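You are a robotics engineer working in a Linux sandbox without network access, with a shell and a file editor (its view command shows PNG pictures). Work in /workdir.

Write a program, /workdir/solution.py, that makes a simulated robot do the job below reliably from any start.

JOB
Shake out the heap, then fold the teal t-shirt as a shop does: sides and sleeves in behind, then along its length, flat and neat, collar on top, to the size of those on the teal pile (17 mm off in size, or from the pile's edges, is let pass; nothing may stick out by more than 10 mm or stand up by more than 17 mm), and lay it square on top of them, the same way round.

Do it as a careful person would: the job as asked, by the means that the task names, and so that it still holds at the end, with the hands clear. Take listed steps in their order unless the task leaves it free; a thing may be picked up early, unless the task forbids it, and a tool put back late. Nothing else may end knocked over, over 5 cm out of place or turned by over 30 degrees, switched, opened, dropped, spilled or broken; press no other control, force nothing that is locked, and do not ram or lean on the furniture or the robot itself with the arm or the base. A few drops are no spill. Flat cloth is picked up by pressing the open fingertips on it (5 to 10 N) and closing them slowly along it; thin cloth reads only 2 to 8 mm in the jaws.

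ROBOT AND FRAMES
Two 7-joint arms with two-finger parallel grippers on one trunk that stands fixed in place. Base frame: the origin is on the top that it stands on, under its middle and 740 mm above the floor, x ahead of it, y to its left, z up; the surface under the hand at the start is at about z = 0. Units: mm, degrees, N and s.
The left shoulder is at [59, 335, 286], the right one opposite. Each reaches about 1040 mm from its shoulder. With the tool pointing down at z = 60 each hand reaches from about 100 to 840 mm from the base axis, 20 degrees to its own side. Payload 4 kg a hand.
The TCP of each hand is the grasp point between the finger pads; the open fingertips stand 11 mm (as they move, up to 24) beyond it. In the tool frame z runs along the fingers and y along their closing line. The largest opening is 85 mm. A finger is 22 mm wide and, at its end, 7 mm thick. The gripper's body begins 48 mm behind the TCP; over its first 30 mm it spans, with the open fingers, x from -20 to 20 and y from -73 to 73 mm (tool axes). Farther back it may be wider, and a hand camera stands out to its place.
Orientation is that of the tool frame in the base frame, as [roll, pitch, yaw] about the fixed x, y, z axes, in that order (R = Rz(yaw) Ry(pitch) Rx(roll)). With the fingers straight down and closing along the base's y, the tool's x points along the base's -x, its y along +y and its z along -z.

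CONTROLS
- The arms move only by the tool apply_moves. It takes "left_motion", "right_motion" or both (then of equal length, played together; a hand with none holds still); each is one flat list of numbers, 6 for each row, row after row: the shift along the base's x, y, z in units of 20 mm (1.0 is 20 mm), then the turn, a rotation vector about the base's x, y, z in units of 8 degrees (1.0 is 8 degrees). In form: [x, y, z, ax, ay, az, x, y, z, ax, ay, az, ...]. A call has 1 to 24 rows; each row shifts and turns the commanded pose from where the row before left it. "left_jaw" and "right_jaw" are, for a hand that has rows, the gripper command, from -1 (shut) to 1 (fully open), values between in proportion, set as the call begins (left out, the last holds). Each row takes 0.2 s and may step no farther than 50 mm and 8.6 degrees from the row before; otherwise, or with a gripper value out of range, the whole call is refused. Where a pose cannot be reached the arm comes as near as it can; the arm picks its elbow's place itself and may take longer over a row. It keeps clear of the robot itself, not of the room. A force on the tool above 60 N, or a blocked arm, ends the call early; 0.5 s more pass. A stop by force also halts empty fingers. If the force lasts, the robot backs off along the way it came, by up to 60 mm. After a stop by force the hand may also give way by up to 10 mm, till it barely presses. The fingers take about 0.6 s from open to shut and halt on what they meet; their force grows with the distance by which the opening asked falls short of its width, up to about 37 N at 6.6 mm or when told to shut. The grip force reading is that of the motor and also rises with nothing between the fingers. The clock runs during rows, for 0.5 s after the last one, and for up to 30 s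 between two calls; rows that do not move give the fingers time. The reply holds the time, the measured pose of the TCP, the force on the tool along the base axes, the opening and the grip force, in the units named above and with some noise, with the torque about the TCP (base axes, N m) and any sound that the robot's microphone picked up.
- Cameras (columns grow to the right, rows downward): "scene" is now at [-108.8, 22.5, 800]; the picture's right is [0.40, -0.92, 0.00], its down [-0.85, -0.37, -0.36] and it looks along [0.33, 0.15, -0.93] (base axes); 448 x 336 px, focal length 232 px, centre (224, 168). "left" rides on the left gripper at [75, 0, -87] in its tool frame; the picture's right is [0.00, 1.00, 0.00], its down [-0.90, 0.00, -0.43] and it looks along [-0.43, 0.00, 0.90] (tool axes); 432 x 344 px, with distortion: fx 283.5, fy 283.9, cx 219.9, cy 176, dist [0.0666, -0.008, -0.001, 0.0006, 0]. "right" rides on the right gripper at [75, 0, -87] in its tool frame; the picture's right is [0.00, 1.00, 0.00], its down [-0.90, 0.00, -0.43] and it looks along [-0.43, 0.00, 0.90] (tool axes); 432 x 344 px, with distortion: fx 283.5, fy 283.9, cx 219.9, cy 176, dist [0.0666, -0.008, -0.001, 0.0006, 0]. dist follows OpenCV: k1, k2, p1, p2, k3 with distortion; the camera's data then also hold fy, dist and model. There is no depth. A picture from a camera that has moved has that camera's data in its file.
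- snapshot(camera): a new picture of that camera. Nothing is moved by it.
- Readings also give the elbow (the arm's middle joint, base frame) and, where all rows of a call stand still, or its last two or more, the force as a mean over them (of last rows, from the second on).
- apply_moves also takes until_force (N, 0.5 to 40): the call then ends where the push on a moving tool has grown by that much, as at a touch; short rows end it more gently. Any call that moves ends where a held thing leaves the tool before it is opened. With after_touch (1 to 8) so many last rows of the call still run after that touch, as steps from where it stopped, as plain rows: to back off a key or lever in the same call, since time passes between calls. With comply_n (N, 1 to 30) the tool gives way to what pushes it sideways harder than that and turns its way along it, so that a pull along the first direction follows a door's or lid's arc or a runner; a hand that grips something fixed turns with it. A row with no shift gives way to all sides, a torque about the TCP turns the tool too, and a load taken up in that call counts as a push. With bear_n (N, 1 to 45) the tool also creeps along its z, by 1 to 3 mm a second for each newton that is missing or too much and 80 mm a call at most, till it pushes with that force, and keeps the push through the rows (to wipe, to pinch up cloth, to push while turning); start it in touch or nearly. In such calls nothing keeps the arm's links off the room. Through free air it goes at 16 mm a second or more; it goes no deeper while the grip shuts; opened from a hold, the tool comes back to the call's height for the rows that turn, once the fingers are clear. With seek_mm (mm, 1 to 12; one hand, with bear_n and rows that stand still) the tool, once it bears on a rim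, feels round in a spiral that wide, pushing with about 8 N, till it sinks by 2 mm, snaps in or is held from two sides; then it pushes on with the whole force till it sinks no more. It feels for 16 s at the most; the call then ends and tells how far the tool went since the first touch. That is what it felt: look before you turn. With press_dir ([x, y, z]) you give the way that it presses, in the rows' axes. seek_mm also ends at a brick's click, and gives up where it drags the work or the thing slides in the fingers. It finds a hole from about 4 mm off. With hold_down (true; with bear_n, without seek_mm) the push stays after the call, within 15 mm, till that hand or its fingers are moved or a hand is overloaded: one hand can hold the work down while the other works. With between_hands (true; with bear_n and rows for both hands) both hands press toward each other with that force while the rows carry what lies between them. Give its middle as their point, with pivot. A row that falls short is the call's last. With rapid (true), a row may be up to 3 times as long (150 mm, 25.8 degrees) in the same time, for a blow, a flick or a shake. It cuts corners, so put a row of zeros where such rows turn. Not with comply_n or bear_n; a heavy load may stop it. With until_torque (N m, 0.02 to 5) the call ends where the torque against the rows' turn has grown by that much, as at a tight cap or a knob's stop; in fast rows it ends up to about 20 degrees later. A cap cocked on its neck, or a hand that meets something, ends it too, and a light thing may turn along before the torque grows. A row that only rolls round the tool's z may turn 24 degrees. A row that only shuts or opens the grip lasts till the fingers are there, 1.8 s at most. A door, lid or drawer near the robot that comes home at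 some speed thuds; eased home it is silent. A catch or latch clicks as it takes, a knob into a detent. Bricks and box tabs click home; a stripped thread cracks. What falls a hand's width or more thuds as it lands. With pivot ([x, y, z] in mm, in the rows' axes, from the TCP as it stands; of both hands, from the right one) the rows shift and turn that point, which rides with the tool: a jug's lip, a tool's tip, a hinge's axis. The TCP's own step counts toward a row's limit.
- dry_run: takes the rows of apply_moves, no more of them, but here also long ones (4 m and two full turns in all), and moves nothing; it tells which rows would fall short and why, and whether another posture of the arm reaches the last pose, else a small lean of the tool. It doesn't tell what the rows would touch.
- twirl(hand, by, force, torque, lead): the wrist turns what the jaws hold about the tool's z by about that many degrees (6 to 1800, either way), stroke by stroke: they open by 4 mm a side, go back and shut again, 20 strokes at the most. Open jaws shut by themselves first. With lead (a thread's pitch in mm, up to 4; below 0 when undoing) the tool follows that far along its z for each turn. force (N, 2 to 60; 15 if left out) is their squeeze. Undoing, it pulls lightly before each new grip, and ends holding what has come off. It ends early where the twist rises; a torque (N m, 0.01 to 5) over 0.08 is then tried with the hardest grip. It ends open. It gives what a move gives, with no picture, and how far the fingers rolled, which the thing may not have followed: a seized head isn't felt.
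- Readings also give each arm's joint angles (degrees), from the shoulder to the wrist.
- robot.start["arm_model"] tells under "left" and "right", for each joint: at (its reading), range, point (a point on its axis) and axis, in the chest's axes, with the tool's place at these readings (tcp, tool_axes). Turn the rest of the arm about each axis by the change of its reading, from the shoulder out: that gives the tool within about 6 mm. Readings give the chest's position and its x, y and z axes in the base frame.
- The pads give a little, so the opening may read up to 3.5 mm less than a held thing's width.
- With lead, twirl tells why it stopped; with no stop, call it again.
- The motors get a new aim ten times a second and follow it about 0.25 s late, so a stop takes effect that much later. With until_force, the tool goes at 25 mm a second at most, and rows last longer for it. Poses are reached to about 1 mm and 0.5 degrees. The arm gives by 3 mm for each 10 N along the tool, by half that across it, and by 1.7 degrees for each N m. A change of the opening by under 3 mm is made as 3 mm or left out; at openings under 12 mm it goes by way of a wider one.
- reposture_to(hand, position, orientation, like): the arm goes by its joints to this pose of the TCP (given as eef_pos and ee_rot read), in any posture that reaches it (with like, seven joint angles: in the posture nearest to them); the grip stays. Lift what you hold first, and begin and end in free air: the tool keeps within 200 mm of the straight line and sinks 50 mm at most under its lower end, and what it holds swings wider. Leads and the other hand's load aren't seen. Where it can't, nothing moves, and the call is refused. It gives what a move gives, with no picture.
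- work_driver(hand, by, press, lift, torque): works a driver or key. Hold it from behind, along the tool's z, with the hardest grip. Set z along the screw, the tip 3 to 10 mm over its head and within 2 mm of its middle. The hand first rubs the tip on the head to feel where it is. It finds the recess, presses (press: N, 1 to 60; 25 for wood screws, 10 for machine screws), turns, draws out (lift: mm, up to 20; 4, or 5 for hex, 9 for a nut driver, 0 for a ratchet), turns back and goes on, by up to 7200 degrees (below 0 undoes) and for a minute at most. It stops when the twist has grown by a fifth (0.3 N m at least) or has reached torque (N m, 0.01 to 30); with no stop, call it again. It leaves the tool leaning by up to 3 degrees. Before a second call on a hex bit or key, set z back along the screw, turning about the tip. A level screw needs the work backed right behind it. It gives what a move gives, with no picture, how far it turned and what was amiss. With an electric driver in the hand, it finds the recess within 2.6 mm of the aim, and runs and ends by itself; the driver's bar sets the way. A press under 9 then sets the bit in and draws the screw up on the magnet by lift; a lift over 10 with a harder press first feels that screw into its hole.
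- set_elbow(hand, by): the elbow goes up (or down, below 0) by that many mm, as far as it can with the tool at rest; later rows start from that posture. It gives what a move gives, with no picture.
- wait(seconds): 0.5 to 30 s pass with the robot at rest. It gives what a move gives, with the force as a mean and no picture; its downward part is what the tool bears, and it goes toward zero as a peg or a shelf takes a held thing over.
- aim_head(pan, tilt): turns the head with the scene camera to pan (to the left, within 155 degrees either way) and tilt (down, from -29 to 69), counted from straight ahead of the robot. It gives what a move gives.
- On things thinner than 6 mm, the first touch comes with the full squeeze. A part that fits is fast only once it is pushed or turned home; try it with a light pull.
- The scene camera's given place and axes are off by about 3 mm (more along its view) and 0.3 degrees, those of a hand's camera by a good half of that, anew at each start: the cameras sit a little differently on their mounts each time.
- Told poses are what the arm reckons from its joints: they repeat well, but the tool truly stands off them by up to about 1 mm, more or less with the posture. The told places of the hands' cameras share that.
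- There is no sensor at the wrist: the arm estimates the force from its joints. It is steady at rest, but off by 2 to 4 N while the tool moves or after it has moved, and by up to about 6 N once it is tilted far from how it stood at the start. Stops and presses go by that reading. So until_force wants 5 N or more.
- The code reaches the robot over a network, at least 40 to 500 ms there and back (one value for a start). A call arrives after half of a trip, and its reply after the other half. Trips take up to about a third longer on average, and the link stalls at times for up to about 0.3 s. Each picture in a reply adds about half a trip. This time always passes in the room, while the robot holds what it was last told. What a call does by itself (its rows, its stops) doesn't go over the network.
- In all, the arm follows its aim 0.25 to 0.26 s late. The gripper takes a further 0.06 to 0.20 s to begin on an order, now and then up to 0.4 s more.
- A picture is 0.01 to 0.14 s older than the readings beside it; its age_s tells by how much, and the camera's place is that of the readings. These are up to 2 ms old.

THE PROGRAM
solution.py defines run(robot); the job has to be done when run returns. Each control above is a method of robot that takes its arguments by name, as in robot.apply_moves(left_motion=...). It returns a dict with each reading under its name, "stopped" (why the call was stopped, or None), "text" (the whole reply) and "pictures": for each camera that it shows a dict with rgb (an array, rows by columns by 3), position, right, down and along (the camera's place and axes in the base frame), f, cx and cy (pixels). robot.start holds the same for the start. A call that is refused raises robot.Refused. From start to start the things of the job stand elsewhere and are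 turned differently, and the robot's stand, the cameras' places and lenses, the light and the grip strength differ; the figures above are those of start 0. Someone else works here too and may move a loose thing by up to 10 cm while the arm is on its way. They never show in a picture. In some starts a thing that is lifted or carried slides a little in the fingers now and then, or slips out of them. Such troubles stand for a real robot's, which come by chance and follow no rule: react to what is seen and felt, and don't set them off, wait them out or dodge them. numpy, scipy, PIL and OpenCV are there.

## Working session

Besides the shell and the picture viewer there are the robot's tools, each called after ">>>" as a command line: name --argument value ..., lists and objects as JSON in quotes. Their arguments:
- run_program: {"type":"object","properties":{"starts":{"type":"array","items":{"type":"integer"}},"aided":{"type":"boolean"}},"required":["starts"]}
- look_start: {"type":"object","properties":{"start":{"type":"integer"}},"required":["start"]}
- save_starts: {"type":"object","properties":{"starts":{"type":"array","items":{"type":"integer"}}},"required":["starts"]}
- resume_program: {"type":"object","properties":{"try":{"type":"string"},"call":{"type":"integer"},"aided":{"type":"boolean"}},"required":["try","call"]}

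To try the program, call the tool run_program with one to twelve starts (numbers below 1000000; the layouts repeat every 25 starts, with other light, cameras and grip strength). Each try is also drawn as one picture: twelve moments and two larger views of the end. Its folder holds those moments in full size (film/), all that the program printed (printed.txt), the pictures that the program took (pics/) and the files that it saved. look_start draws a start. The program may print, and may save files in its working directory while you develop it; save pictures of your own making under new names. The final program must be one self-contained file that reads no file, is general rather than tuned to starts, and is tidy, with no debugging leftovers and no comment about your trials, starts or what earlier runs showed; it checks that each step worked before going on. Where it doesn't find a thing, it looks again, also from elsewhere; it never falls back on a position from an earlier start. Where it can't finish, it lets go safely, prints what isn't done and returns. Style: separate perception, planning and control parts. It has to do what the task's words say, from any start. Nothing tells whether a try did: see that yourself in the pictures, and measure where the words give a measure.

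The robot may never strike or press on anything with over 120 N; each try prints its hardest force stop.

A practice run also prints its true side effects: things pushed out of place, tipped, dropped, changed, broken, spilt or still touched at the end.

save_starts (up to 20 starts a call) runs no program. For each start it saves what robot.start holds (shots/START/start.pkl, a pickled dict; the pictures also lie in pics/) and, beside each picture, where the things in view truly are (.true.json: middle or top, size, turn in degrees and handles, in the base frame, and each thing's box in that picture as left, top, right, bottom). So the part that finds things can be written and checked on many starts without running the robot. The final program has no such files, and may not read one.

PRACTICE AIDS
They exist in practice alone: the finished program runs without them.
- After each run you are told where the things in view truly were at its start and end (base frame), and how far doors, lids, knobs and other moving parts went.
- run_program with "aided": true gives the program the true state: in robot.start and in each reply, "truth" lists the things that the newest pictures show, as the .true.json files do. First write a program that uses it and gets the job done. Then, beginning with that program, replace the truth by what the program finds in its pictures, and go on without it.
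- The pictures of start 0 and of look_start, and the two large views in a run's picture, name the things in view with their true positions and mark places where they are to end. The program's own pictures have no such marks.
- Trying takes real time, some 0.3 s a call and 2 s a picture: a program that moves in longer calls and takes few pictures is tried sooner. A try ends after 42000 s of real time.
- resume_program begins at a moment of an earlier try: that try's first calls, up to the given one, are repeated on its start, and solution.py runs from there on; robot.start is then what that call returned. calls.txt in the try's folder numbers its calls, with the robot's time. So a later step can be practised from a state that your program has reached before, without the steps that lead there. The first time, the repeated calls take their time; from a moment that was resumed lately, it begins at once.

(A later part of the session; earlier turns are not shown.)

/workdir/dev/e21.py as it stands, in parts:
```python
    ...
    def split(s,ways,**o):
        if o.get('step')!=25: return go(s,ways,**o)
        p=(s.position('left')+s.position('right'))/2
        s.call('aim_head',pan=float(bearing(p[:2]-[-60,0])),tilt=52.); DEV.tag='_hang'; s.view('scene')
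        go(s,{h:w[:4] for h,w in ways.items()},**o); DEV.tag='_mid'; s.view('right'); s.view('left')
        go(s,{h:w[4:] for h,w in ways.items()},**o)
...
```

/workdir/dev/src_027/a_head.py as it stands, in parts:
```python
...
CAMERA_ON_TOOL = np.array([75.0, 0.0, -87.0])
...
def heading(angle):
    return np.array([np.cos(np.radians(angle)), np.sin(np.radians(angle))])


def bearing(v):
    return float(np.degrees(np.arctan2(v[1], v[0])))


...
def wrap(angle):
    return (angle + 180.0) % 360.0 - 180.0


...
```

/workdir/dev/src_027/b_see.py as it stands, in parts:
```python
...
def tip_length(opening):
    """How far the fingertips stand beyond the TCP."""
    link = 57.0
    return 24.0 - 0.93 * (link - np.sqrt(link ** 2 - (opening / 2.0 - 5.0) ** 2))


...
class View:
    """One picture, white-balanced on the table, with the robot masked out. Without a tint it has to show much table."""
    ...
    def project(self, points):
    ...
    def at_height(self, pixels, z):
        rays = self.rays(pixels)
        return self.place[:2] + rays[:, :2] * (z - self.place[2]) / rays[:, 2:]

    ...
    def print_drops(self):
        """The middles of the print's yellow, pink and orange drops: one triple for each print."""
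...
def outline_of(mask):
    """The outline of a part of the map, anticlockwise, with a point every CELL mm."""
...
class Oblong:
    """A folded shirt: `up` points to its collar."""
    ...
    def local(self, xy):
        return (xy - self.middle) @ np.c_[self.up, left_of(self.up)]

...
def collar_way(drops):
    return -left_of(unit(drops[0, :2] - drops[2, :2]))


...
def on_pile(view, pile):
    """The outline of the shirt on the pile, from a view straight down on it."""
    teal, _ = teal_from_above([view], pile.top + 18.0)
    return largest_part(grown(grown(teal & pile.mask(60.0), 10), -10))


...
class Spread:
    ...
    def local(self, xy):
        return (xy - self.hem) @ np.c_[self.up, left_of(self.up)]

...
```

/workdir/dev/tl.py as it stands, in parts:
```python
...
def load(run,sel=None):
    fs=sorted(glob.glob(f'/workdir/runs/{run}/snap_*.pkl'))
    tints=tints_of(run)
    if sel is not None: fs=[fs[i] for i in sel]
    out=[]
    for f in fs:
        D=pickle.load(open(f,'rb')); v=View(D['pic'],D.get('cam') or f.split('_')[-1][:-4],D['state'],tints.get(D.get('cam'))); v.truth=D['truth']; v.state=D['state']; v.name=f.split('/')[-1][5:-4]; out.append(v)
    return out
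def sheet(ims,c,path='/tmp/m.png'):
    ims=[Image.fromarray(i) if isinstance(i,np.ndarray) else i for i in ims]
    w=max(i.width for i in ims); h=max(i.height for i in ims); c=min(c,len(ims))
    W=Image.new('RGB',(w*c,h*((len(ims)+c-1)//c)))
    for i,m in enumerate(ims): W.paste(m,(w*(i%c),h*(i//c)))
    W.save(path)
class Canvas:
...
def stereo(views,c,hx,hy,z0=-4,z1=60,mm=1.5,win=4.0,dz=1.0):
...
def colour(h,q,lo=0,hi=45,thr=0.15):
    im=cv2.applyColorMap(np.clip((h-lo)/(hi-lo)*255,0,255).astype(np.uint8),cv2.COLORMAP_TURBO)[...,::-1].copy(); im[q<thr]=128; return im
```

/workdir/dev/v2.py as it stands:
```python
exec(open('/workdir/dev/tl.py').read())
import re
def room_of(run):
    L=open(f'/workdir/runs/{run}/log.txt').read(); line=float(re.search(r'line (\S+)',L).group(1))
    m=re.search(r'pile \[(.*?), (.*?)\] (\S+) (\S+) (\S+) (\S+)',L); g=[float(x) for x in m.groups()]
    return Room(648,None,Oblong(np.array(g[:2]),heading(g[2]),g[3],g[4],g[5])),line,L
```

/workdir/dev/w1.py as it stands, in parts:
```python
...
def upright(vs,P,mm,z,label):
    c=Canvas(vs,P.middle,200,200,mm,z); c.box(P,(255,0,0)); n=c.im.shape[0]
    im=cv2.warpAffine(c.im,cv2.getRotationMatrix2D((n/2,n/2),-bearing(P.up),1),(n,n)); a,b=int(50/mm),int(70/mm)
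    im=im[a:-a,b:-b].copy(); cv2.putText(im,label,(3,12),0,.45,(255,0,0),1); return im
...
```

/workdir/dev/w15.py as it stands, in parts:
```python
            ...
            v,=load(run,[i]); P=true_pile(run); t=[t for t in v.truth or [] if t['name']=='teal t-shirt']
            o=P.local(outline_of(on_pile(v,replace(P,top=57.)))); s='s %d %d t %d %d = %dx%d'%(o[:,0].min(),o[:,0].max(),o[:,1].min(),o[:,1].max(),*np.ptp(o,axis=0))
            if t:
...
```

>>> run_program --starts '[15,16,17,18,19,20,21,22,23,24]' --aided false

```text
start 15: the program ran to its end; ended at 544 s after 228 calls; force stops 0; side effects: none; picture: runs/028_start15/film.png
truly, at the start (base frame, mm): teal t-shirt middle [257.0, 190.0, 32.0], its own corners (two of the hem, then the upper outer ends) [[180.0, 210.0, 1.0], [251.0, 195.0, 1.0], [273.0, 81.0, 1.0], [228.0, 280.0, 1.0]], the middle of its top edge [330.0, 142.0, 5.0], 20% lying open; folded teal t-shirt middle [275.0, 471.0, 52.0], turned -116.0 degrees; folded teal t-shirt middle [281.0, 468.0, 31.0], turned -115.0 degrees; folded teal t-shirt middle [278.0, 476.0, 10.0], turned -117.0 degrees; yellow duster middle [440.0, -270.0, 20.0], its own corners [[502.0, -262.0, 1.0], [578.0, -325.0, 17.0], [341.0, -375.0, 2.0], [389.0, -179.0, 1.0]], 27% lying open
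truly, at the end (base frame, mm): teal t-shirt middle [266.0, 472.0, 74.0], its own corners (two of the hem, then the upper outer ends) [[345.0, 468.0, 69.0], [323.0, 407.0, 66.0], [251.0, 422.0, 73.0], [286.0, 478.0, 70.0]], the middle of its top edge [375.0, 413.0, 63.0], 30% lying open; folded teal t-shirt middle [275.0, 471.0, 52.0], turned -116.0 degrees; folded teal t-shirt middle [281.0, 468.0, 31.0], turned -115.0 degrees; folded teal t-shirt middle [278.0, 476.0, 10.0], turned -117.0 degrees; leaflet middle [537.0, -670.0, 133.0], turned -90.0 degrees; sanding block middle [107.0, -525.0, 18.0], turned -90.0 degrees; wooden caddy middle [228.0, -725.0, 35.0], turned -90.0 degrees
Done: the shirt lies folded on the pile.

start 16: the program ran to its end; ended at 537 s after 228 calls; force stops 0; side effects: none; picture: runs/028_start16/film.png
truly, at the start (base frame, mm): teal t-shirt middle [217.0, 64.0, 32.0], its own corners (two of the hem, then the upper outer ends) [[144.0, 33.0, 1.0], [209.0, 65.0, 1.0], [296.0, -13.0, 1.0], [139.0, 118.0, 1.0]], the middle of its top edge [304.0, 70.0, 5.0], 20% lying open; folded teal t-shirt middle [254.0, 430.0, 52.0], turned -92.0 degrees; folded teal t-shirt middle [264.0, 427.0, 31.0], turned -91.0 degrees; folded teal t-shirt middle [258.0, 431.0, 10.0], turned -93.0 degrees
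truly, at the end (base frame, mm): teal t-shirt middle [239.0, 430.0, 74.0], its own corners (two of the hem, then the upper outer ends) [[311.0, 474.0, 64.0], [320.0, 393.0, 64.0], [271.0, 383.0, 73.0], [259.0, 476.0, 77.0]], the middle of its top edge [364.0, 426.0, 64.0], 29% lying open; folded teal t-shirt middle [254.0, 436.0, 52.0], turned -94.0 degrees; folded teal t-shirt middle [264.0, 429.0, 31.0], turned -92.0 degrees; folded teal t-shirt middle [258.0, 431.0, 10.0], turned -93.0 degrees; leaflet middle [537.0, -720.0, 133.0], turned -90.0 degrees; yellow duster middle [440.0, -320.0, 20.0], its own corners [[502.0, -312.0, 1.0], [578.0, -375.0, 17.0], [341.0, -425.0, 2.0], [389.0, -229.0, 1.0]], 27% lying open; sanding block middle [107.0, -575.0, 18.0], turned -90.0 degrees
Done: the shirt lies folded on the pile.

start 17: the program ran to its end; ended at 591 s after 223 calls; force stops 0; side effects: none; picture: runs/028_start17/film.png
truly, at the start (base frame, mm): teal t-shirt middle [163.0, 105.0, 32.0], its own corners (two of the hem, then the upper outer ends) [[89.0, 74.0, 1.0], [155.0, 106.0, 1.0], [242.0, 28.0, 1.0], [85.0, 159.0, 1.0]], the middle of its top edge [250.0, 111.0, 5.0], 20% lying open; folded teal t-shirt middle [280.0, 313.0, 52.0], turned -77.0 degrees; folded teal t-shirt middle [291.0, 318.0, 31.0], turned -76.0 degrees; folded teal t-shirt middle [285.0, 323.0, 10.0], turned -79.0 degrees; yellow duster middle [440.0, -420.0, 20.0], its own corners [[502.0, -412.0, 1.0], [578.0, -475.0, 17.0], [341.0, -525.0, 2.0], [389.0, -329.0, 1.0]], 27% lying open
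truly, at the end (base frame, mm): teal t-shirt middle [264.0, 309.0, 73.0], its own corners (two of the hem, then the upper outer ends) [[336.0, 369.0, 66.0], [349.0, 279.0, 69.0], [326.0, 279.0, 72.0], [273.0, 356.0, 79.0]], the middle of its top edge [386.0, 341.0, 64.0], 31% lying open; yellow duster middle [440.0, -420.0, 20.0], its own corners [[502.0, -412.0, 1.0], [578.0, -475.0, 17.0], [341.0, -525.0, 2.0], [389.0, -329.0, 1.0]], 27% lying open; folded teal t-shirt middle [284.0, 323.0, 10.0], turned -79.0 degrees
Done: the shirt lies folded on the pile.

start 18: the program ran to its end; ended at 562 s after 250 calls; force stops 0; side effects: none; picture: runs/028_start18/film.png
truly, at the start (base frame, mm): teal t-shirt middle [158.0, 72.0, 32.0], its own corners (two of the hem, then the upper outer ends) [[83.0, 46.0, 1.0], [151.0, 73.0, 1.0], [233.0, -10.0, 1.0], [84.0, 131.0, 1.0]], the middle of its top edge [245.0, 73.0, 5.0], 20% lying open; folded teal t-shirt middle [270.0, 308.0, 52.0], turned -100.0 degrees; folded teal t-shirt middle [279.0, 297.0, 31.0], turned -99.0 degrees; folded teal t-shirt middle [274.0, 304.0, 10.0], turned -102.0 degrees
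truly, at the end (base frame, mm): teal t-shirt middle [256.0, 311.0, 74.0], its own corners (two of the hem, then the upper outer ends) [[337.0, 345.0, 73.0], [349.0, 252.0, 69.0], [274.0, 249.0, 74.0], [286.0, 362.0, 76.0]], the middle of its top edge [370.0, 282.0, 64.0], 29% lying open; yellow duster middle [440.0, -420.0, 20.0], its own corners [[502.0, -412.0, 1.0], [578.0, -475.0, 17.0], [341.0, -525.0, 2.0], [389.0, -329.0, 1.0]], 27% lying open; folded teal t-shirt middle [270.0, 308.0, 52.0], turned -100.0 degrees; folded teal t-shirt middle [279.0, 297.0, 31.0], turned -99.0 degrees; folded teal t-shirt middle [274.0, 304.0, 10.0], turned -102.0 degrees
Done: the shirt lies folded on the pile.

start 19: the program ran to its end; ended at 505 s after 213 calls; force stops 0; side effects: none; picture: runs/028_start19/film.png
truly, at the start (base frame, mm): teal t-shirt middle [221.0, 7.0, 32.0], its own corners (two of the hem, then the upper outer ends) [[144.0, 26.0, 1.0], [215.0, 12.0, 1.0], [238.0, -102.0, 1.0], [191.0, 97.0, 1.0]], the middle of its top edge [294.0, -40.0, 5.0], 21% lying open; folded teal t-shirt middle [266.0, 349.0, 52.0], turned -114.0 degrees; folded teal t-shirt middle [273.0, 346.0, 31.0], turned -113.0 degrees; folded teal t-shirt middle [270.0, 355.0, 10.0], turned -116.0 degrees; yellow duster middle [440.0, -420.0, 20.0], its own corners [[502.0, -412.0, 1.0], [578.0, -475.0, 17.0], [341.0, -525.0, 2.0], [389.0, -329.0, 1.0]], 27% lying open
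truly, at the end (base frame, mm): teal t-shirt middle [256.0, 352.0, 74.0], its own corners (two of the hem, then the upper outer ends) [[350.0, 347.0, 73.0], [306.0, 270.0, 67.0], [262.0, 278.0, 76.0], [295.0, 372.0, 75.0]], the middle of its top edge [370.0, 313.0, 64.0], 29% lying open; folded teal t-shirt middle [266.0, 349.0, 52.0], turned -114.0 degrees; yellow duster middle [440.0, -420.0, 20.0], its own corners [[502.0, -412.0, 1.0], [578.0, -475.0, 17.0], [341.0, -525.0, 2.0], [389.0, -329.0, 1.0]], 27% lying open; folded teal t-shirt middle [273.0, 346.0, 31.0], turned -113.0 degrees; folded teal t-shirt middle [269.0, 355.0, 10.0], turned -116.0 degrees
Done: the shirt lies folded on the pile.

start 20: the program ran to its end; ended at 479 s after 212 calls; force stops 0; side effects: none; picture: runs/028_start20/film.png
truly, at the start (base frame, mm): teal t-shirt middle [189.0, -23.0, 32.0], its own corners (two of the hem, then the upper outer ends) [[118.0, -60.0, 1.0], [181.0, -23.0, 1.0], [274.0, -93.0, 1.0], [107.0, 25.0, 1.0]], the middle of its top edge [275.0, -10.0, 5.0], 21% lying open; folded teal t-shirt middle [254.0, 177.0, 52.0], turned -77.0 degrees; folded teal t-shirt middle [265.0, 181.0, 31.0], turned -75.0 degrees; yellow duster middle [440.0, -520.0, 20.0], its own corners [[502.0, -512.0, 1.0], [578.0, -575.0, 17.0], [341.0, -624.0, 2.0], [389.0, -429.0, 1.0]], 27% lying open; folded teal t-shirt middle [258.0, 187.0, 10.0], turned -78.0 degrees
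truly, at the end (base frame, mm): teal t-shirt middle [246.0, 177.0, 74.0], its own corners (two of the hem, then the upper outer ends) [[315.0, 257.0, 70.0], [343.0, 156.0, 72.0], [312.0, 110.0, 77.0], [242.0, 222.0, 72.0]], the middle of its top edge [359.0, 209.0, 64.0], 30% lying open; yellow duster middle [440.0, -520.0, 20.0], its own corners [[502.0, -512.0, 1.0], [578.0, -575.0, 17.0], [341.0, -624.0, 2.0], [389.0, -429.0, 1.0]], 27% lying open
Done: the shirt lies folded on the pile.

start 21: the program ran to its end; ended at 588 s after 266 calls; force stops 0; side effects: none; picture: runs/028_start21/film.png
truly, at the start (base frame, mm): teal t-shirt middle [189.0, 176.0, 32.0], its own corners (two of the hem, then the upper outer ends) [[115.0, 147.0, 1.0], [181.0, 177.0, 1.0], [267.0, 98.0, 1.0], [113.0, 232.0, 1.0]], the middle of its top edge [276.0, 180.0, 5.0], 21% lying open; folded teal t-shirt middle [267.0, 372.0, 52.0], turned -105.0 degrees; folded teal t-shirt middle [276.0, 363.0, 31.0], turned -104.0 degrees; folded teal t-shirt middle [271.0, 371.0, 10.0], turned -106.0 degrees
truly, at the end (base frame, mm): teal t-shirt middle [246.0, 373.0, 74.0], its own corners (two of the hem, then the upper outer ends) [[332.0, 382.0, 69.0], [329.0, 312.0, 71.0], [260.0, 353.0, 78.0], [295.0, 397.0, 71.0]], the middle of its top edge [366.0, 345.0, 64.0], 29% lying open; folded teal t-shirt middle [276.0, 363.0, 31.0], turned -104.0 degrees; folded teal t-shirt middle [271.0, 371.0, 10.0], turned -106.0 degrees; leaflet middle [537.0, -720.0, 133.0], turned -90.0 degrees; yellow duster middle [440.0, -320.0, 20.0], its own corners [[502.0, -312.0, 1.0], [578.0, -375.0, 17.0], [341.0, -425.0, 2.0], [391.0, -231.0, 1.0]], 27% lying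 open; sanding block middle [107.0, -575.0, 18.0], turned -90.0 degrees
Done: the shirt lies folded on the pile.

start 22: the program ran to its end; ended at 433 s after 210 calls; force stops 0; side effects: none; picture: runs/028_start22/film.png
truly, at the start (base frame, mm): teal t-shirt middle [242.0, 244.0, 32.0], its own corners (two of the hem, then the upper outer ends) [[164.0, 229.0, 1.0], [235.0, 246.0, 1.0], [303.0, 152.0, 1.0], [178.0, 313.0, 1.0]], the middle of its top edge [328.0, 231.0, 5.0], 21% lying open; folded teal t-shirt middle [270.0, 503.0, 52.0], turned -103.0 degrees; folded teal t-shirt middle [279.0, 493.0, 31.0], turned -102.0 degrees; folded teal t-shirt middle [274.0, 502.0, 10.0], turned -105.0 degrees; yellow duster middle [440.0, -220.0, 20.0], its own corners [[502.0, -212.0, 1.0], [578.0, -275.0, 17.0], [341.0, -325.0, 2.0], [389.0, -129.0, 1.0]], 27% lying open
truly, at the end (base frame, mm): teal t-shirt middle [261.0, 504.0, 74.0], its own corners (two of the hem, then the upper outer ends) [[341.0, 551.0, 73.0], [348.0, 464.0, 69.0], [269.0, 435.0, 77.0], [276.0, 538.0, 72.0]], the middle of its top edge [377.0, 468.0, 63.0], 29% lying open; folded teal t-shirt middle [270.0, 503.0, 52.0], turned -103.0 degrees; folded teal t-shirt middle [279.0, 493.0, 31.0], turned -102.0 degrees; leaflet middle [537.0, -620.0, 133.0], turned -90.0 degrees; folded teal t-shirt middle [274.0, 501.0, 10.0], turned -105.0 degrees; wooden caddy middle [228.0, -675.0, 35.0], turned -90.0 degrees; sanding block middle [107.0, -475.0, 18.0], turned -90.0 degrees
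Done: the shirt lies folded on the pile.

start 23: the program ran to its end; ended at 2421 s after 973 calls; force stops 0; side effects: none; picture: runs/028_start23/film.png
truly, at the start (base frame, mm): teal t-shirt middle [125.0, 173.0, 32.0], its own corners (two of the hem, then the upper outer ends) [[51.0, 146.0, 1.0], [118.0, 174.0, 1.0], [200.0, 92.0, 1.0], [51.0, 231.0, 1.0]], the middle of its top edge [212.0, 174.0, 5.0], 20% lying open; folded teal t-shirt middle [289.0, 505.0, 52.0], turned -82.0 degrees; folded teal t-shirt middle [301.0, 510.0, 31.0], turned -81.0 degrees; folded teal t-shirt middle [294.0, 514.0, 10.0], turned -83.0 degrees; yellow duster middle [440.0, -270.0, 20.0], its own corners [[502.0, -262.0, 1.0], [578.0, -325.0, 17.0], [341.0, -375.0, 2.0], [389.0, -179.0, 1.0]], 27% lying open
truly, at the end (base frame, mm): teal t-shirt middle [277.0, 499.0, 74.0], its own corners (two of the hem, then the upper outer ends) [[366.0, 592.0, 74.0], [358.0, 487.0, 71.0], [338.0, 452.0, 79.0], [300.0, 537.0, 71.0]], the middle of its top edge [393.0, 520.0, 64.0], 28% lying open; folded teal t-shirt middle [289.0, 505.0, 52.0], turned -82.0 degrees; folded teal t-shirt middle [301.0, 510.0, 31.0], turned -81.0 degrees; folded teal t-shirt middle [294.0, 514.0, 10.0], turned -83.0 degrees; leaflet middle [537.0, -670.0, 133.0], turned -90.0 degrees; sanding block middle [107.0, -525.0, 18.0], turned -90.0 degrees; wooden caddy middle [228.0, -725.0, 35.0], turned -90.0 degrees
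Beginning again: the width is off by 15 mm.
Beginning again: the width is off by 27 mm.
Beginning again: the width is off by 16 mm.
Beginning again: the width is off by 37 mm.
Done: the shirt lies folded on the pile.

start 24: the program ran to its end; ended at 541 s after 227 calls; force stops 0; side effects: none; picture: runs/028_start24/film.png
truly, at the start (base frame, mm): teal t-shirt middle [179.0, 185.0, 32.0], its own corners (two of the hem, then the upper outer ends) [[104.0, 213.0, 1.0], [174.0, 191.0, 1.0], [184.0, 75.0, 1.0], [159.0, 278.0, 1.0]], the middle of its top edge [246.0, 131.0, 5.0], 20% lying open; folded teal t-shirt middle [279.0, 458.0, 52.0], turned -73.0 degrees; folded teal t-shirt middle [290.0, 460.0, 31.0], turned -72.0 degrees; folded teal t-shirt middle [283.0, 465.0, 10.0], turned -75.0 degrees
truly, at the end (base frame, mm): teal t-shirt middle [266.0, 453.0, 74.0], its own corners (two of the hem, then the upper outer ends) [[336.0, 549.0, 69.0], [369.0, 456.0, 68.0], [292.0, 394.0, 76.0], [256.0, 479.0, 67.0]], the middle of its top edge [380.0, 478.0, 64.0], 29% lying open; folded teal t-shirt middle [279.0, 458.0, 52.0], turned -73.0 degrees; folded teal t-shirt middle [290.0, 460.0, 31.0], turned -72.0 degrees; folded teal t-shirt middle [283.0, 465.0, 10.0], turned -75.0 degrees; leaflet middle [537.0, -720.0, 133.0], turned -90.0 degrees; yellow duster middle [440.0, -320.0, 20.0], its own corners [[502.0, -312.0, 1.0], [578.0, -375.0, 17.0], [341.0, -425.0, 2.0], [392.0, -231.0, 1.0]], 27% lying open; sanding block middle [107.0, -575.0, 18.0], turned -90.0 degrees
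Done: the shirt lies folded on the pile.
```

```bash
cd /workdir; ls runs/028_start15 runs/028_start15/film; ls runs/028_start15/pics | tail -8; cat runs/028_start15/pics/$(ls runs/028_start15/pics | grep json | tail -1); echo; tail -12 runs/028_start15/calls.txt | cut -c1-250; cat dev/tl.py
```

```text
runs/028_start15:
calls.txt
film
film.png
pics
printed.txt
solution.py

runs/028_start15/film:
00_0s.png
01_24s.png
02_49s.png
03_75s.png
04_101s.png
05_133s.png
06_182s.png
07_231s.png
08_290s.png
09_361s.png
10_450s.png
11_544s.png
237_left.json
237_left.png
240_left.json
240_left.png
255_left.json
255_left.png
269_left.json
269_left.png
{"position": [275.7, 467.8, 399.0], "right": [0.047, -0.9989, 0.0005], "down": [-0.9859, -0.0462, 0.1609], "along": [-0.1606, -0.0081, -0.987], "f": 283.5, "cx": 219.9, "cy": 176.0, "fy": 283.9, "dist": [0.0666, -0.008, -0.001, 0.0006, 0], "model": "radial", "age_s": 0.038}
217 518.4 s apply_moves
218 519.5 s apply_moves
219 520.6 s apply_moves
220 521.7 s apply_moves
221 527.4 s apply_moves
222 533.3 s apply_moves
223 534.3 s apply_moves
224 536.4 s apply_moves
225 536.8 s snapshot
226 539.3 s reposture_to
227 541.4 s apply_moves
228 543.4 s reposture_to
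import sys,glob,pickle,json,time
src=''.join(open(f).read() for f in sorted(glob.glob('/workdir/dev/src/*.py')))
exec(compile(src,'src','exec'))
from PIL import Image,ImageDraw
np.set_printoptions(precision=1,suppress=True,linewidth=160)
import functools
@functools.lru_cache(None)
def tints_of(run):
    T={}
    for f in sorted(glob.glob(f'/workdir/runs/{run}/snap_*.pkl'))[:2]:
        D=pickle.load(open(f,'rb'))
        if D.get('cam') and f.endswith(D['cam']+'.pkl'): T[D['cam']]=View(D['pic'],D['cam'],D['state']).tint
    return T
def load(run,sel=None):
    fs=sorted(glob.glob(f'/workdir/runs/{run}/snap_*.pkl'))
    tints=tints_of(run)
    if sel is not None: fs=[fs[i] for i in sel]
    out=[]
    for f in fs:
        D=pickle.load(open(f,'rb')); v=View(D['pic'],D.get('cam') or f.split('_')[-1][:-4],D['state'],tints.get(D.get('cam'))); v.truth=D['truth']; v.state=D['state']; v.name=f.split('/')[-1][5:-4]; out.append(v)
    return out
def sheet(ims,c,path='/tmp/m.png'):
    ims=[Image.fromarray(i) if isinstance(i,np.ndarray) else i for i in ims]
    w=max(i.width for i in ims); h=max(i.height for i in ims); c=min(c,len(ims))
    W=Image.new('RGB',(w*c,h*((len(ims)+c-1)//c)))
    for i,m in enumerate(ims): W.paste(m,(w*(i%c),h*(i//c)))
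    W.save(path)
class Canvas:
    def __init__(s,views,c,hx,hy,mm=1.5,z=2,label=''):
        s.c=np.array(c[:2],float); s.h=np.array([hx,hy]); s.mm=mm
        X,Y=np.meshgrid(np.arange(c[0]+hx,c[0]-hx,-mm),np.arange(c[1]+hy,c[1]-hy,-mm),indexing='ij')
        best=np.full(X.shape,np.inf); im=np.zeros(X.shape+(3,),np.float32)
        for v in views:
            px=v.project(np.dstack([X,Y,np.full(X.shape,z)])).astype(np.float32)
            seen=cv2.remap((~v.hidden).astype(np.float32),px,None,cv2.INTER_LINEAR)>.99
            off=np.hypot(X-v.place[0],Y-v.place[1])/(v.place[2]-z); b=seen&(off<best); best[b]=off[b]
            im[b]=cv2.remap(v.rgb.astype(np.float32),px,None,cv2.INTER_CUBIC)[b]
        s.im=np.clip(im*215,0,255).astype(np.uint8); cv2.putText(s.im,label,(3,12),0,.4,(255,0,0),1)
    def px(s,p): q=(s.c+s.h-np.asarray(p)[...,:2])/s.mm; return np.round(q[...,::-1]).astype(np.int32)
    def line(s,P,col=(255,0,0),closed=False): cv2.polylines(s.im,[s.px(np.array(P))],closed,col,1)
    def dot(s,p,col=(255,255,0),r=2): cv2.circle(s.im,tuple(int(v) for v in s.px(p)),r,col,-1)
    def box(s,o,col=(255,0,0)): s.line([o.point(a*o.length/2,b*o.width/2) for a,b in((1,1),(-1,1),(-1,-1),(1,-1))],col,True)
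def stereo(views,c,hx,hy,z0=-4,z1=60,mm=1.5,win=4.0,dz=1.0):
    X,Y=np.meshgrid(np.arange(c[0]+hx,c[0]-hx,-mm),np.arange(c[1]+hy,c[1]-hy,-mm),indexing='ij')
    zs=np.arange(z0,z1,dz); G=[]
    for v in views:
        g=np.log(v.rgb[...,1:].mean(axis=2)+0.03).astype(np.float32); G.append(g)
    S=[]
    for z in zs:
        W=[];M=[]
        for v,g in zip(views,G):
            px=v.project(np.dstack([X,Y,np.full(X.shape,z)])).astype(np.float32)
            w=cv2.remap(g,px,None,cv2.INTER_LINEAR,borderMode=cv2.BORDER_REPLICATE)
            w=cv2.GaussianBlur(w,(0,0),0.7)-cv2.GaussianBlur(w,(0,0),3.0)
            W.append(w/np.sqrt(cv2.GaussianBlur(w*w,(0,0),3.0)+1e-5)); M.append(cv2.remap((~v.hidden).astype(np.float32),px,None,cv2.INTER_LINEAR))
        num=sum(W[i]*W[j]*M[i]*M[j] for i in range(len(W)) for j in range(i)); den=sum(M[i]*M[j] for i in range(len(W)) for j in range(i))
        S.append(cv2.GaussianBlur(num/np.maximum(den,1),(0,0),win))
    S=np.array(S); S=ndimage.gaussian_filter1d(S,0.8,axis=0)
    return zs[S.argmax(0)],S.max(0)
def colour(h,q,lo=0,hi=45,thr=0.15):
    im=cv2.applyColorMap(np.clip((h-lo)/(hi-lo)*255,0,255).astype(np.uint8),cv2.COLORMAP_TURBO)[...,::-1].copy(); im[q<thr]=128; return im
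```

View /workdir/runs/028_start23/film.png

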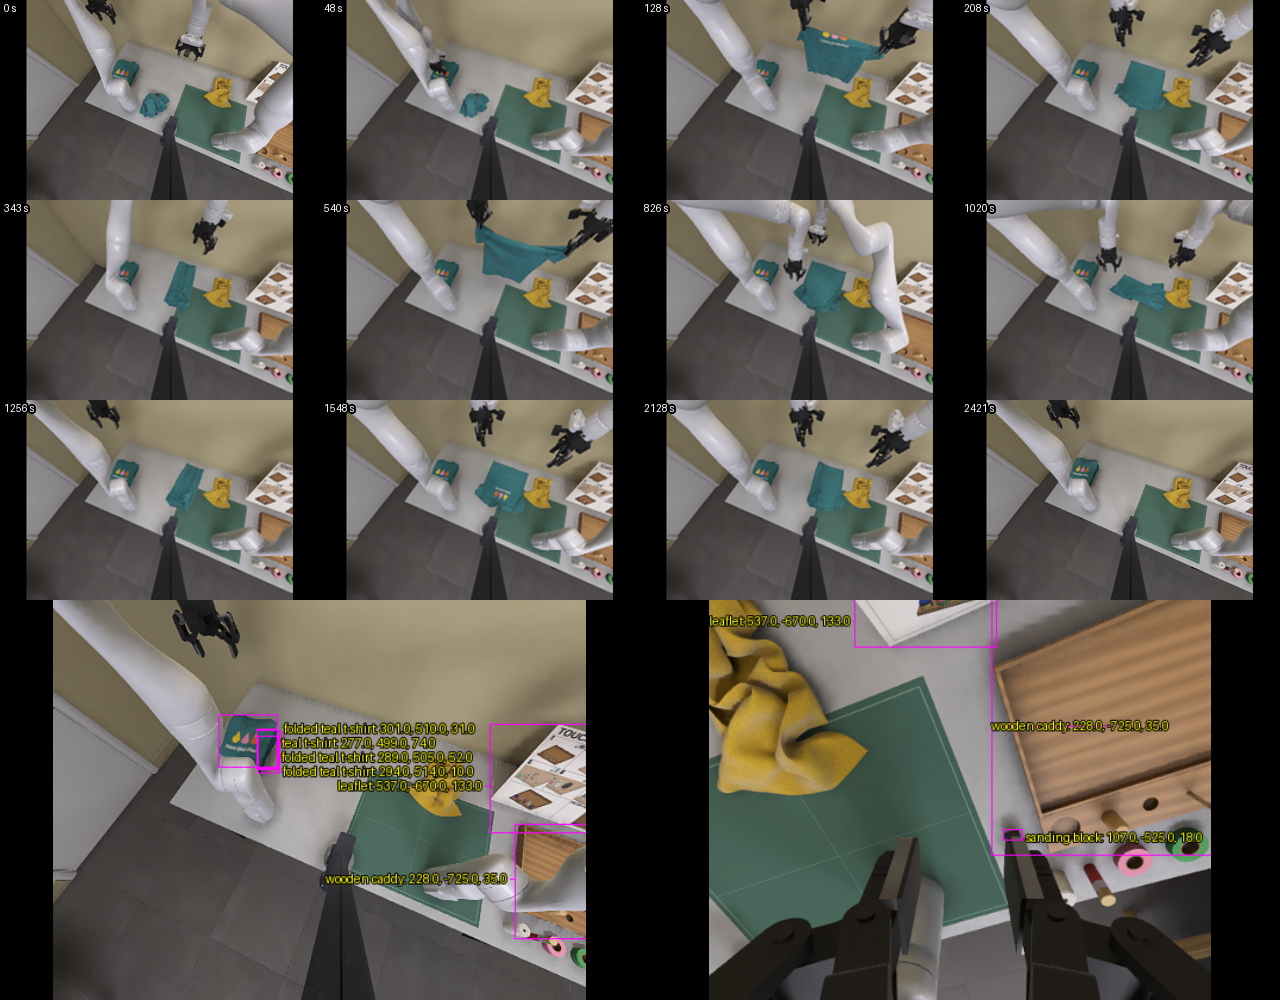

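```bash
cd /workdir; cat > dev/u1.py <<'EOF'
"""Helpers for clean runs (pics only)."""
exec(open('/workdir/dev/w1.py').read().split("if __name__")[0])
def own_mask(self,shape,state):
    m=np.zeros(shape,np.uint8); op=state
    inner,tip=op/2-2,tip_length(op)+2
    outline=[(13,inner,tip),(13,inner+12,tip),(20,inner+26,tip-38),(13,inner,tip-42),(21,inner+36,-48),(21,inner-8,-48)]
    cam=np.array([[0,1,0],[-.902,0,-.431],[-.431,0,.902]]); R=self.axes.T@cam; tcp=self.place-R@CAMERA_ON_TOOL
    for side in(-1,1):
        c=np.array([(s*x,side*y,z) for x,y,z in outline for s in(-1,1)])
        cv2.fillConvexPoly(m,cv2.convexHull(self.project(tcp+c@R.T).astype(np.int32)),1)
    return m>0
View.robot_mask=own_mask
def pics(run): return sorted([f[:-5] for f in glob.glob(f'/workdir/runs/{run}/pics/*.json') if 'scene' not in f and 'true' not in f and not f.split('/')[-1].startswith('000')],key=lambda f:int(f.split('/')[-1].split('_')[0]))
@functools.lru_cache(None)
def tint(run,cam): return raw([f for f in pics(run) if f.endswith(cam)][0],None).tint
def raw(f,t):
    p=json.load(open(f+'.json')); p['rgb']=np.array(Image.open(f+'.png').convert('RGB')); v=View(p,f.split('_')[-1],85.,t); v.name=f.split('/')[-1]; return v
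def pic(run,f): return raw(f,tint(run,f.split('_')[-1]))
EOF
cat > dev/u2.py <<'EOF'
exec(open('/workdir/dev/u1.py').read())
# top of the pile at the end (else at the start), shirt's neck and middle at the end
T={15:((275,471,-116),(375,413),(266,472)),16:((254,436,-94),(364,426),(239,430)),17:((280,313,-77),(386,341),(264,309)),18:((270,308,-100),(370,282),(256,311)),
19:((266,349,-114),(370,313),(256,352)),20:((254,177,-77),(359,209),(246,177)),21:((267,372,-105),(366,345),(246,373)),22:((270,503,-103),(377,468),(261,504)),
23:((289,505,-82),(393,520),(277,499)),24:((279,458,-73),(380,478),(266,453))}
ims=[]
for s,((x,y,a),neck,mid) in T.items():
    run=f'028_start{s}'; v=pic(run,pics(run)[-1]); P=Oblong(np.array([x,y],float),heading(a+90),189,229,62)
    o=P.local(outline_of(on_pile(v,replace(P,top=57.)))); d=v.print_drops(); dr=v.at_height(d[0],84.) if d else None
    print(s,'s %d %d t %d %d = %dx%d'%(o[:,0].min(),o[:,0].max(),o[:,1].min(),o[:,1].max(),*np.ptp(o,axis=0)),'neck',P.local(np.array(neck)),'mid',P.local(np.array(mid)),'print turn',round(wrap(bearing(collar_way(dr))-a-90),1) if d else None)
    ims.append(upright([v],P,.95,78,str(s)))
sheet(ims,5)
EOF
python3 dev/u2.py
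```

```text
15 s -114 120 t -98 93 = 235x191 neck [115.3  -8.3] mid [-8.5 -3. ] print turn -0.3
16 s -124 115 t -100 85 = 240x186 neck [110.4  -2.3] mid [-14.5  -7. ] print turn 4.7
17 s -124 114 t -99 96 = 239x196 neck [109.6   3.4] mid [-16.5  -0.3] print turn -1.2
18 s -125 105 t -97 97 = 231x194 neck [103.   -8.2] mid [-14.3   0.5] print turn -1.0
19 s -117 116 t -97 101 = 233x199 neck [109.7   9.4] mid [-10.4  -1.3] print turn 2.6
20 s -113 114 t -98 97 = 228x195 neck [109.5   7.6] mid [-7.8  1.8] print turn 1.8
21 s -127 108 t -105 90 = 235x196 neck [102.6  -0.5] mid [-20.5  -4.5] print turn 0.2
22 s -117 113 t -94 96 = 230x191 neck [112.1 -10. ] mid [-9.  -1.1] print turn 0.7
23 s -120 112 t -97 91 = 233x189 neck [105.1   0.4] mid [-12.7  -4.3] print turn 6.3
24 s -118 105 t -90 99 = 224x189 neck [102.4 -10.4] mid [-13.9  -1. ] print turn 0.2
```

View /tmp/m.png

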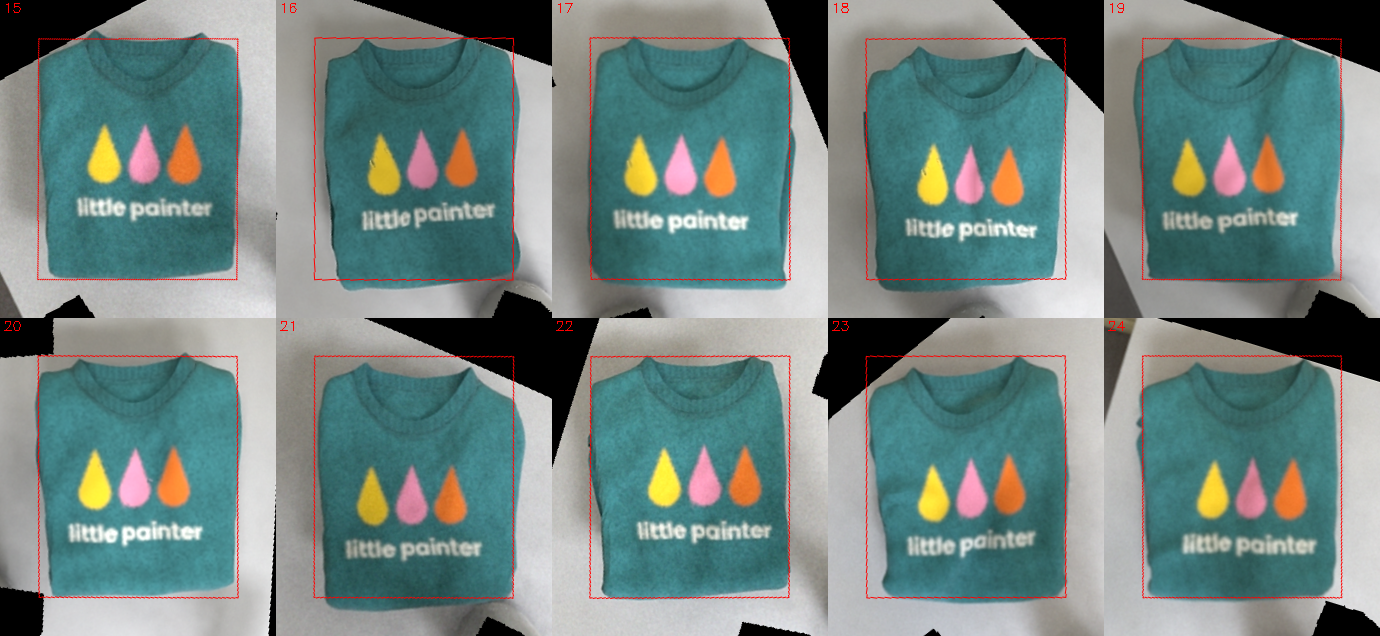

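```bash
cd /workdir; cat > dev/u3.py <<'EOF'
exec(open('/workdir/dev/u1.py').read())
run=sys.argv[1]; fs=pics(run); J=[json.load(open(f+'.json')) for f in fs]
pairs=[i for i in range(len(fs)-1) if fs[i].endswith('left') and fs[i+1].endswith('right') and abs(J[i]['position'][0]-360)<8 and abs(J[i]['position'][2]-500)<8 and abs(J[i+1]['position'][2]-500)<8]
print(len(pairs)); ims=[]
a,b=int(os.environ.get('F',0)),int(os.environ.get('N',99))
for i in pairs[a:a+b]:
    vs=[pic(run,fs[i]),pic(run,fs[i+1])]; line=(vs[0].place[1]+vs[1].place[1])/2
    ims.append(Canvas(vs,(370,line),270,280,float(os.environ.get('MM',3.2)),6,vs[0].name).im)
print(line); sheet(ims,int(os.environ.get('C',8)))
EOF
python3 dev/u3.py 028_start23
```

```text
39
25.200000000000003
```

View /tmp/m.png

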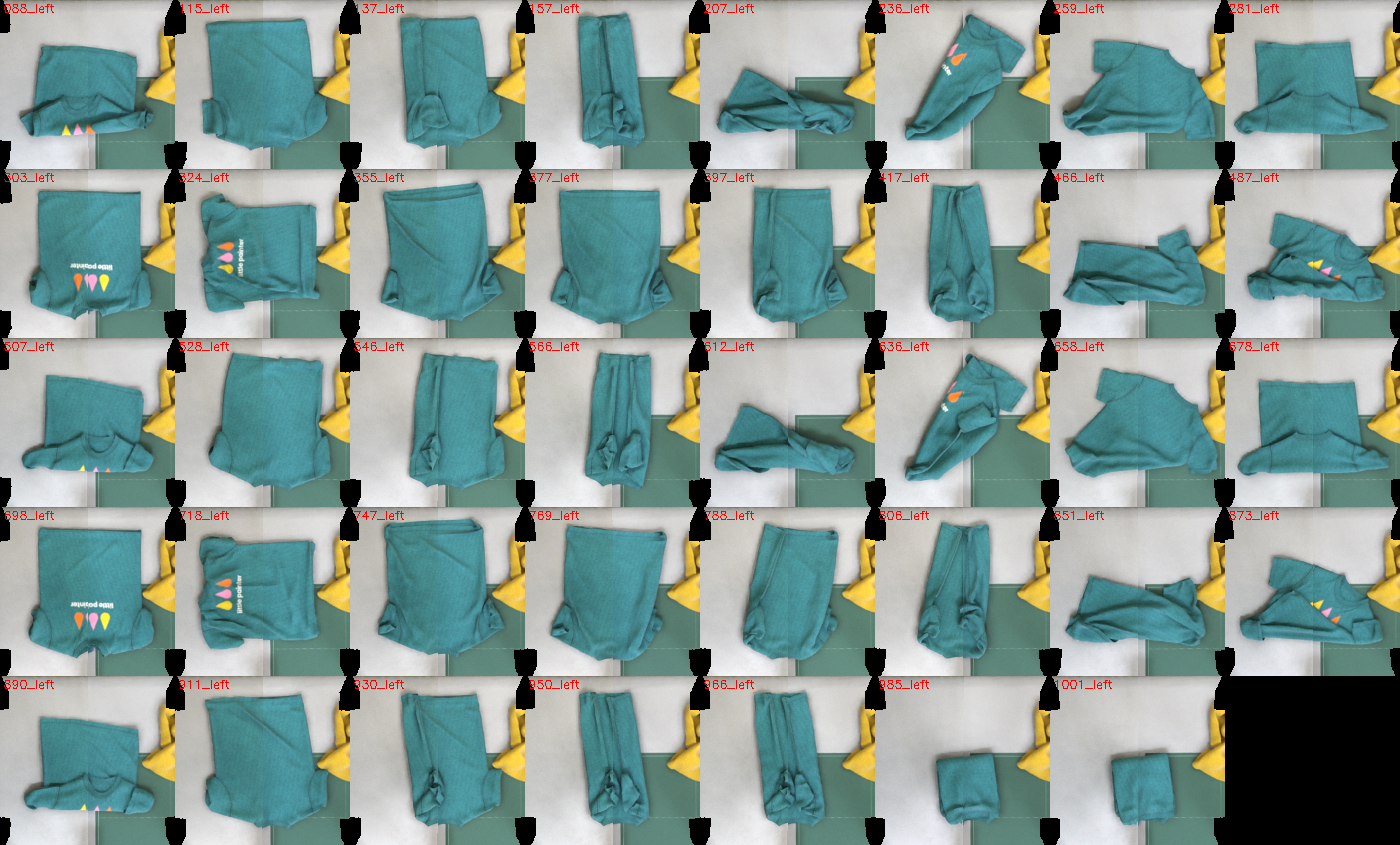

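```bash
cd /workdir; cat > dev/u4.py <<'EOF'
exec(open('/workdir/dev/u1.py').read())
def work_pairs(run):
    fs=pics(run); J=[json.load(open(f+'.json')) for f in fs]
    return [(fs[i],fs[i+1]) for i in range(len(fs)-1) if fs[i].endswith('left') and fs[i+1].endswith('right') and abs(J[i]['position'][0]-360)<8 and abs(J[i]['position'][2]-500)<8 and abs(J[i+1]['position'][2]-500)<8]
if __name__=='__main__':
  ims=[]
  for arg in sys.argv[1:]:
    s,ks=arg.split(':'); run=f'028_start{s}'; P=work_pairs(run)
    for k in map(int,ks.split(',')):
        vs=[pic(run,f) for f in P[k]]; line=(vs[0].place[1]+vs[1].place[1])/2
        ims.append(Canvas(vs,(360,line),250,235,float(os.environ.get('MM',1.7)),6,s+' '+vs[0].name).im)
  sheet(ims,int(os.environ.get('C',5)))
EOF
sed -i 's/^exec(open(.\/workdir\/dev\/w1.py.).read().split("if __name__")\[0\])/exec(open("\/workdir\/dev\/w1.py").read().split("if __name__")[0])/' dev/u1.py
python3 dev/u4.py 23:1,11,17,27,33 23:2,12,18,28,34 23:3,13,19,29,35
```

```text
(no output)
```

View /tmp/m.png

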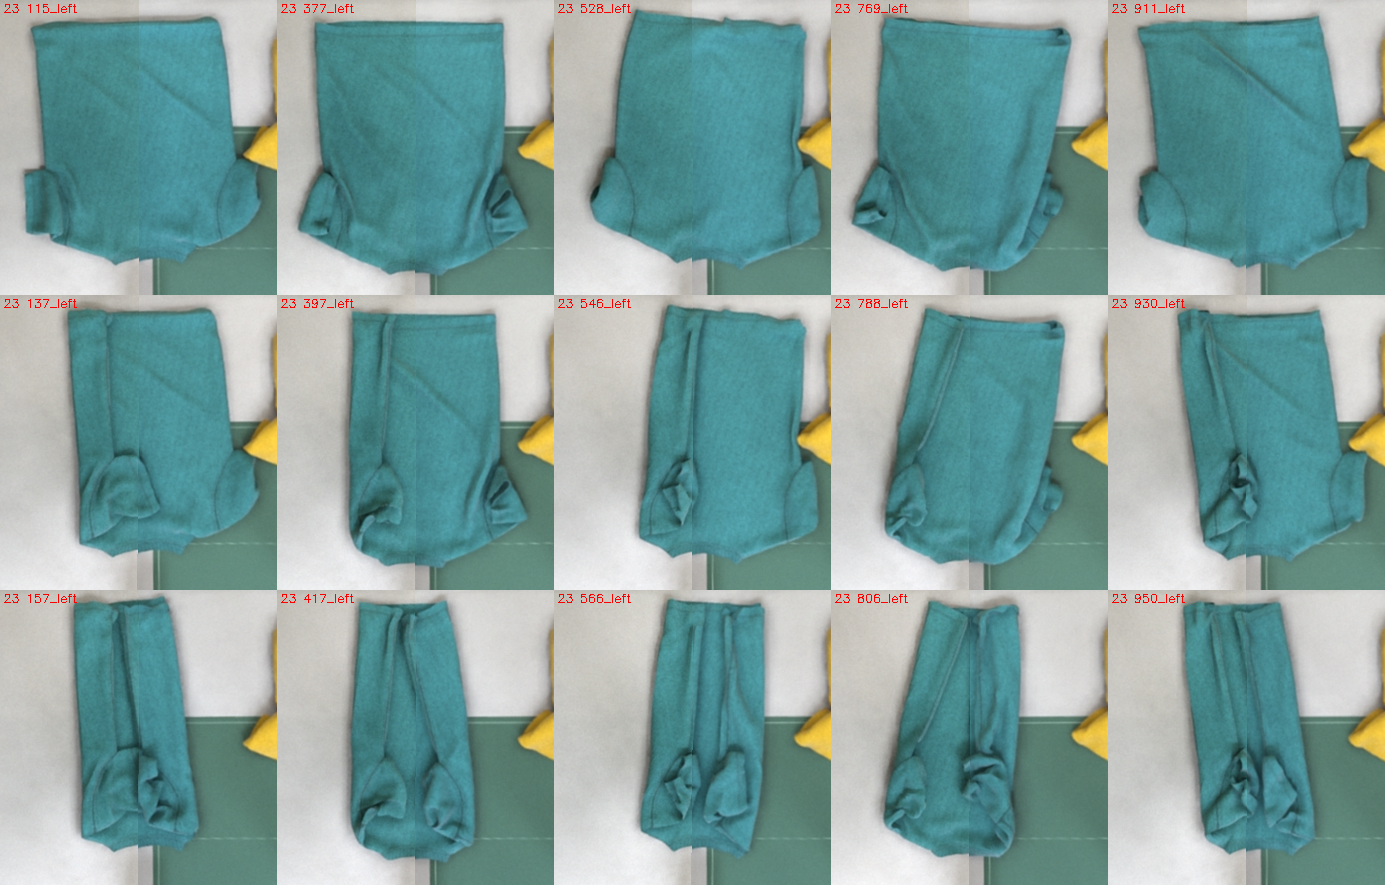

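```bash
cd /workdir; cat dev/w10.py | head -30; cat > dev/u5.py <<'EOF'
exec(open('/workdir/dev/u2.py').read().split('ims=[]')[0])
ims=[];side=[]
for s,((x,y,a),neck,mid) in T.items():
    run=f'028_start{s}'; fs=pics(run); J=[json.load(open(f+'.json')) for f in fs]; P=Oblong(np.array([x,y],float),heading(a+90),189,229,62)
    k=max(i for i in range(len(fs)) if fs[i].endswith('left') and abs(J[i]['position'][0]-x-200)<35 and abs(J[i]['position'][2]-400)<15)
    vs=[pic(run,f) for f in fs[k-1:k+3]]
    h,q=stereo(vs,P.middle,150,150,50,115,1.5,4.0,1.0)
    X,Y=np.meshgrid(np.arange(x+150,x-150,-1.5),np.arange(y+150,y-150,-1.5),indexing='ij'); L=P.local(np.dstack([X,Y]))
    m=(abs(L[...,0]+5)<95)&(abs(L[...,1])<72)&(q>.15)
    print(s,'looks after these:',len(fs)-k-3,'height median/95/99.5',np.percentile(h[m],[50,95,99.5]),'cover',round(m.sum()*2.25/(190*144),2))
    im=colour(h,q,60,105); cv2.putText(im,str(s),(3,12),0,.5,(255,255,255),1); ims.append(im)
    v=vs[1]; c=v.project(np.r_[P.middle,60]).astype(int); im=np.clip(v.rgb*215,0,255).astype(np.uint8)
    im=cv2.getRectSubPix(im,(200,200),(float(c[0]),float(c[1]))); im=cv2.resize(im,None,fx=1.4,fy=1.4,interpolation=cv2.INTER_CUBIC); cv2.putText(im,str(s),(3,14),0,.5,(255,0,0),1); side.append(im)
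sheet(side+[cv2.resize(i,(280,280)) for i in ims],5)
EOF
python3 dev/u5.py
```

```text
"""Height maps at the end: python3 dev/w10.py RUNNO"""
exec(open('/workdir/dev/w1.py').read().split("if __name__")[0])
ims=[]
for run in runs_of(sys.argv[1:]):
    p=tagged(run,'_pat')[:4]
    if len(p)<4: continue
    P=true_pile(run); h,q=stereo(p,P.middle,150,150,56,104,1.5,3.0)
    X,Y=np.meshgrid(np.arange(P.middle[0]+150,P.middle[0]-150,-1.5),np.arange(P.middle[1]+150,P.middle[1]-150,-1.5),indexing='ij')
    l=P.local(np.dstack([X,Y])); m=(abs(l[...,0]+5)<98)&(abs(l[...,1])<75)&(q>.2)
    t=[t for t in p[0].truth or [] if t['name']=='teal t-shirt']
    print(run,'pct',np.percentile(h[m],(5,25,50,75,95,99)) if m.any() else '', 'cover %.2f'%(m.sum()*2.25/196/150),'true top',t and t[0]['top_z'])
    im=colour(h,q,60,100); im=cv2.warpAffine(im,cv2.getRotationMatrix2D((100,100),-bearing(P.up),1),(200,200)); cv2.putText(im,run[9:],(3,12),0,.45,(255,255,255),1); ims.append(im)
sheet(ims,7)
15 looks after these: 2 height median/95/99.5 [87. 96. 97.] cover 1.0
16 looks after these: 2 height median/95/99.5 [ 91.  98. 100.] cover 1.0
17 looks after these: 2 height median/95/99.5 [86. 93. 94.] cover 1.0
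18 looks after these: 2 height median/95/99.5 [88. 94. 96.] cover 1.0
19 looks after these: 1 height median/95/99.5 [88. 96. 98.] cover 1.0
20 looks after these: 1 height median/95/99.5 [85. 91. 92.] cover 1.0
21 looks after these: 2 height median/95/99.5 [84. 92. 94.] cover 1.0
22 looks after these: 1 height median/95/99.5 [91. 96. 98.] cover 1.0
23 looks after these: 1 height median/95/99.5 [90. 95. 98.] cover 0.99
24 looks after these: 2 height median/95/99.5 [89. 95. 96.] cover 1.0
```

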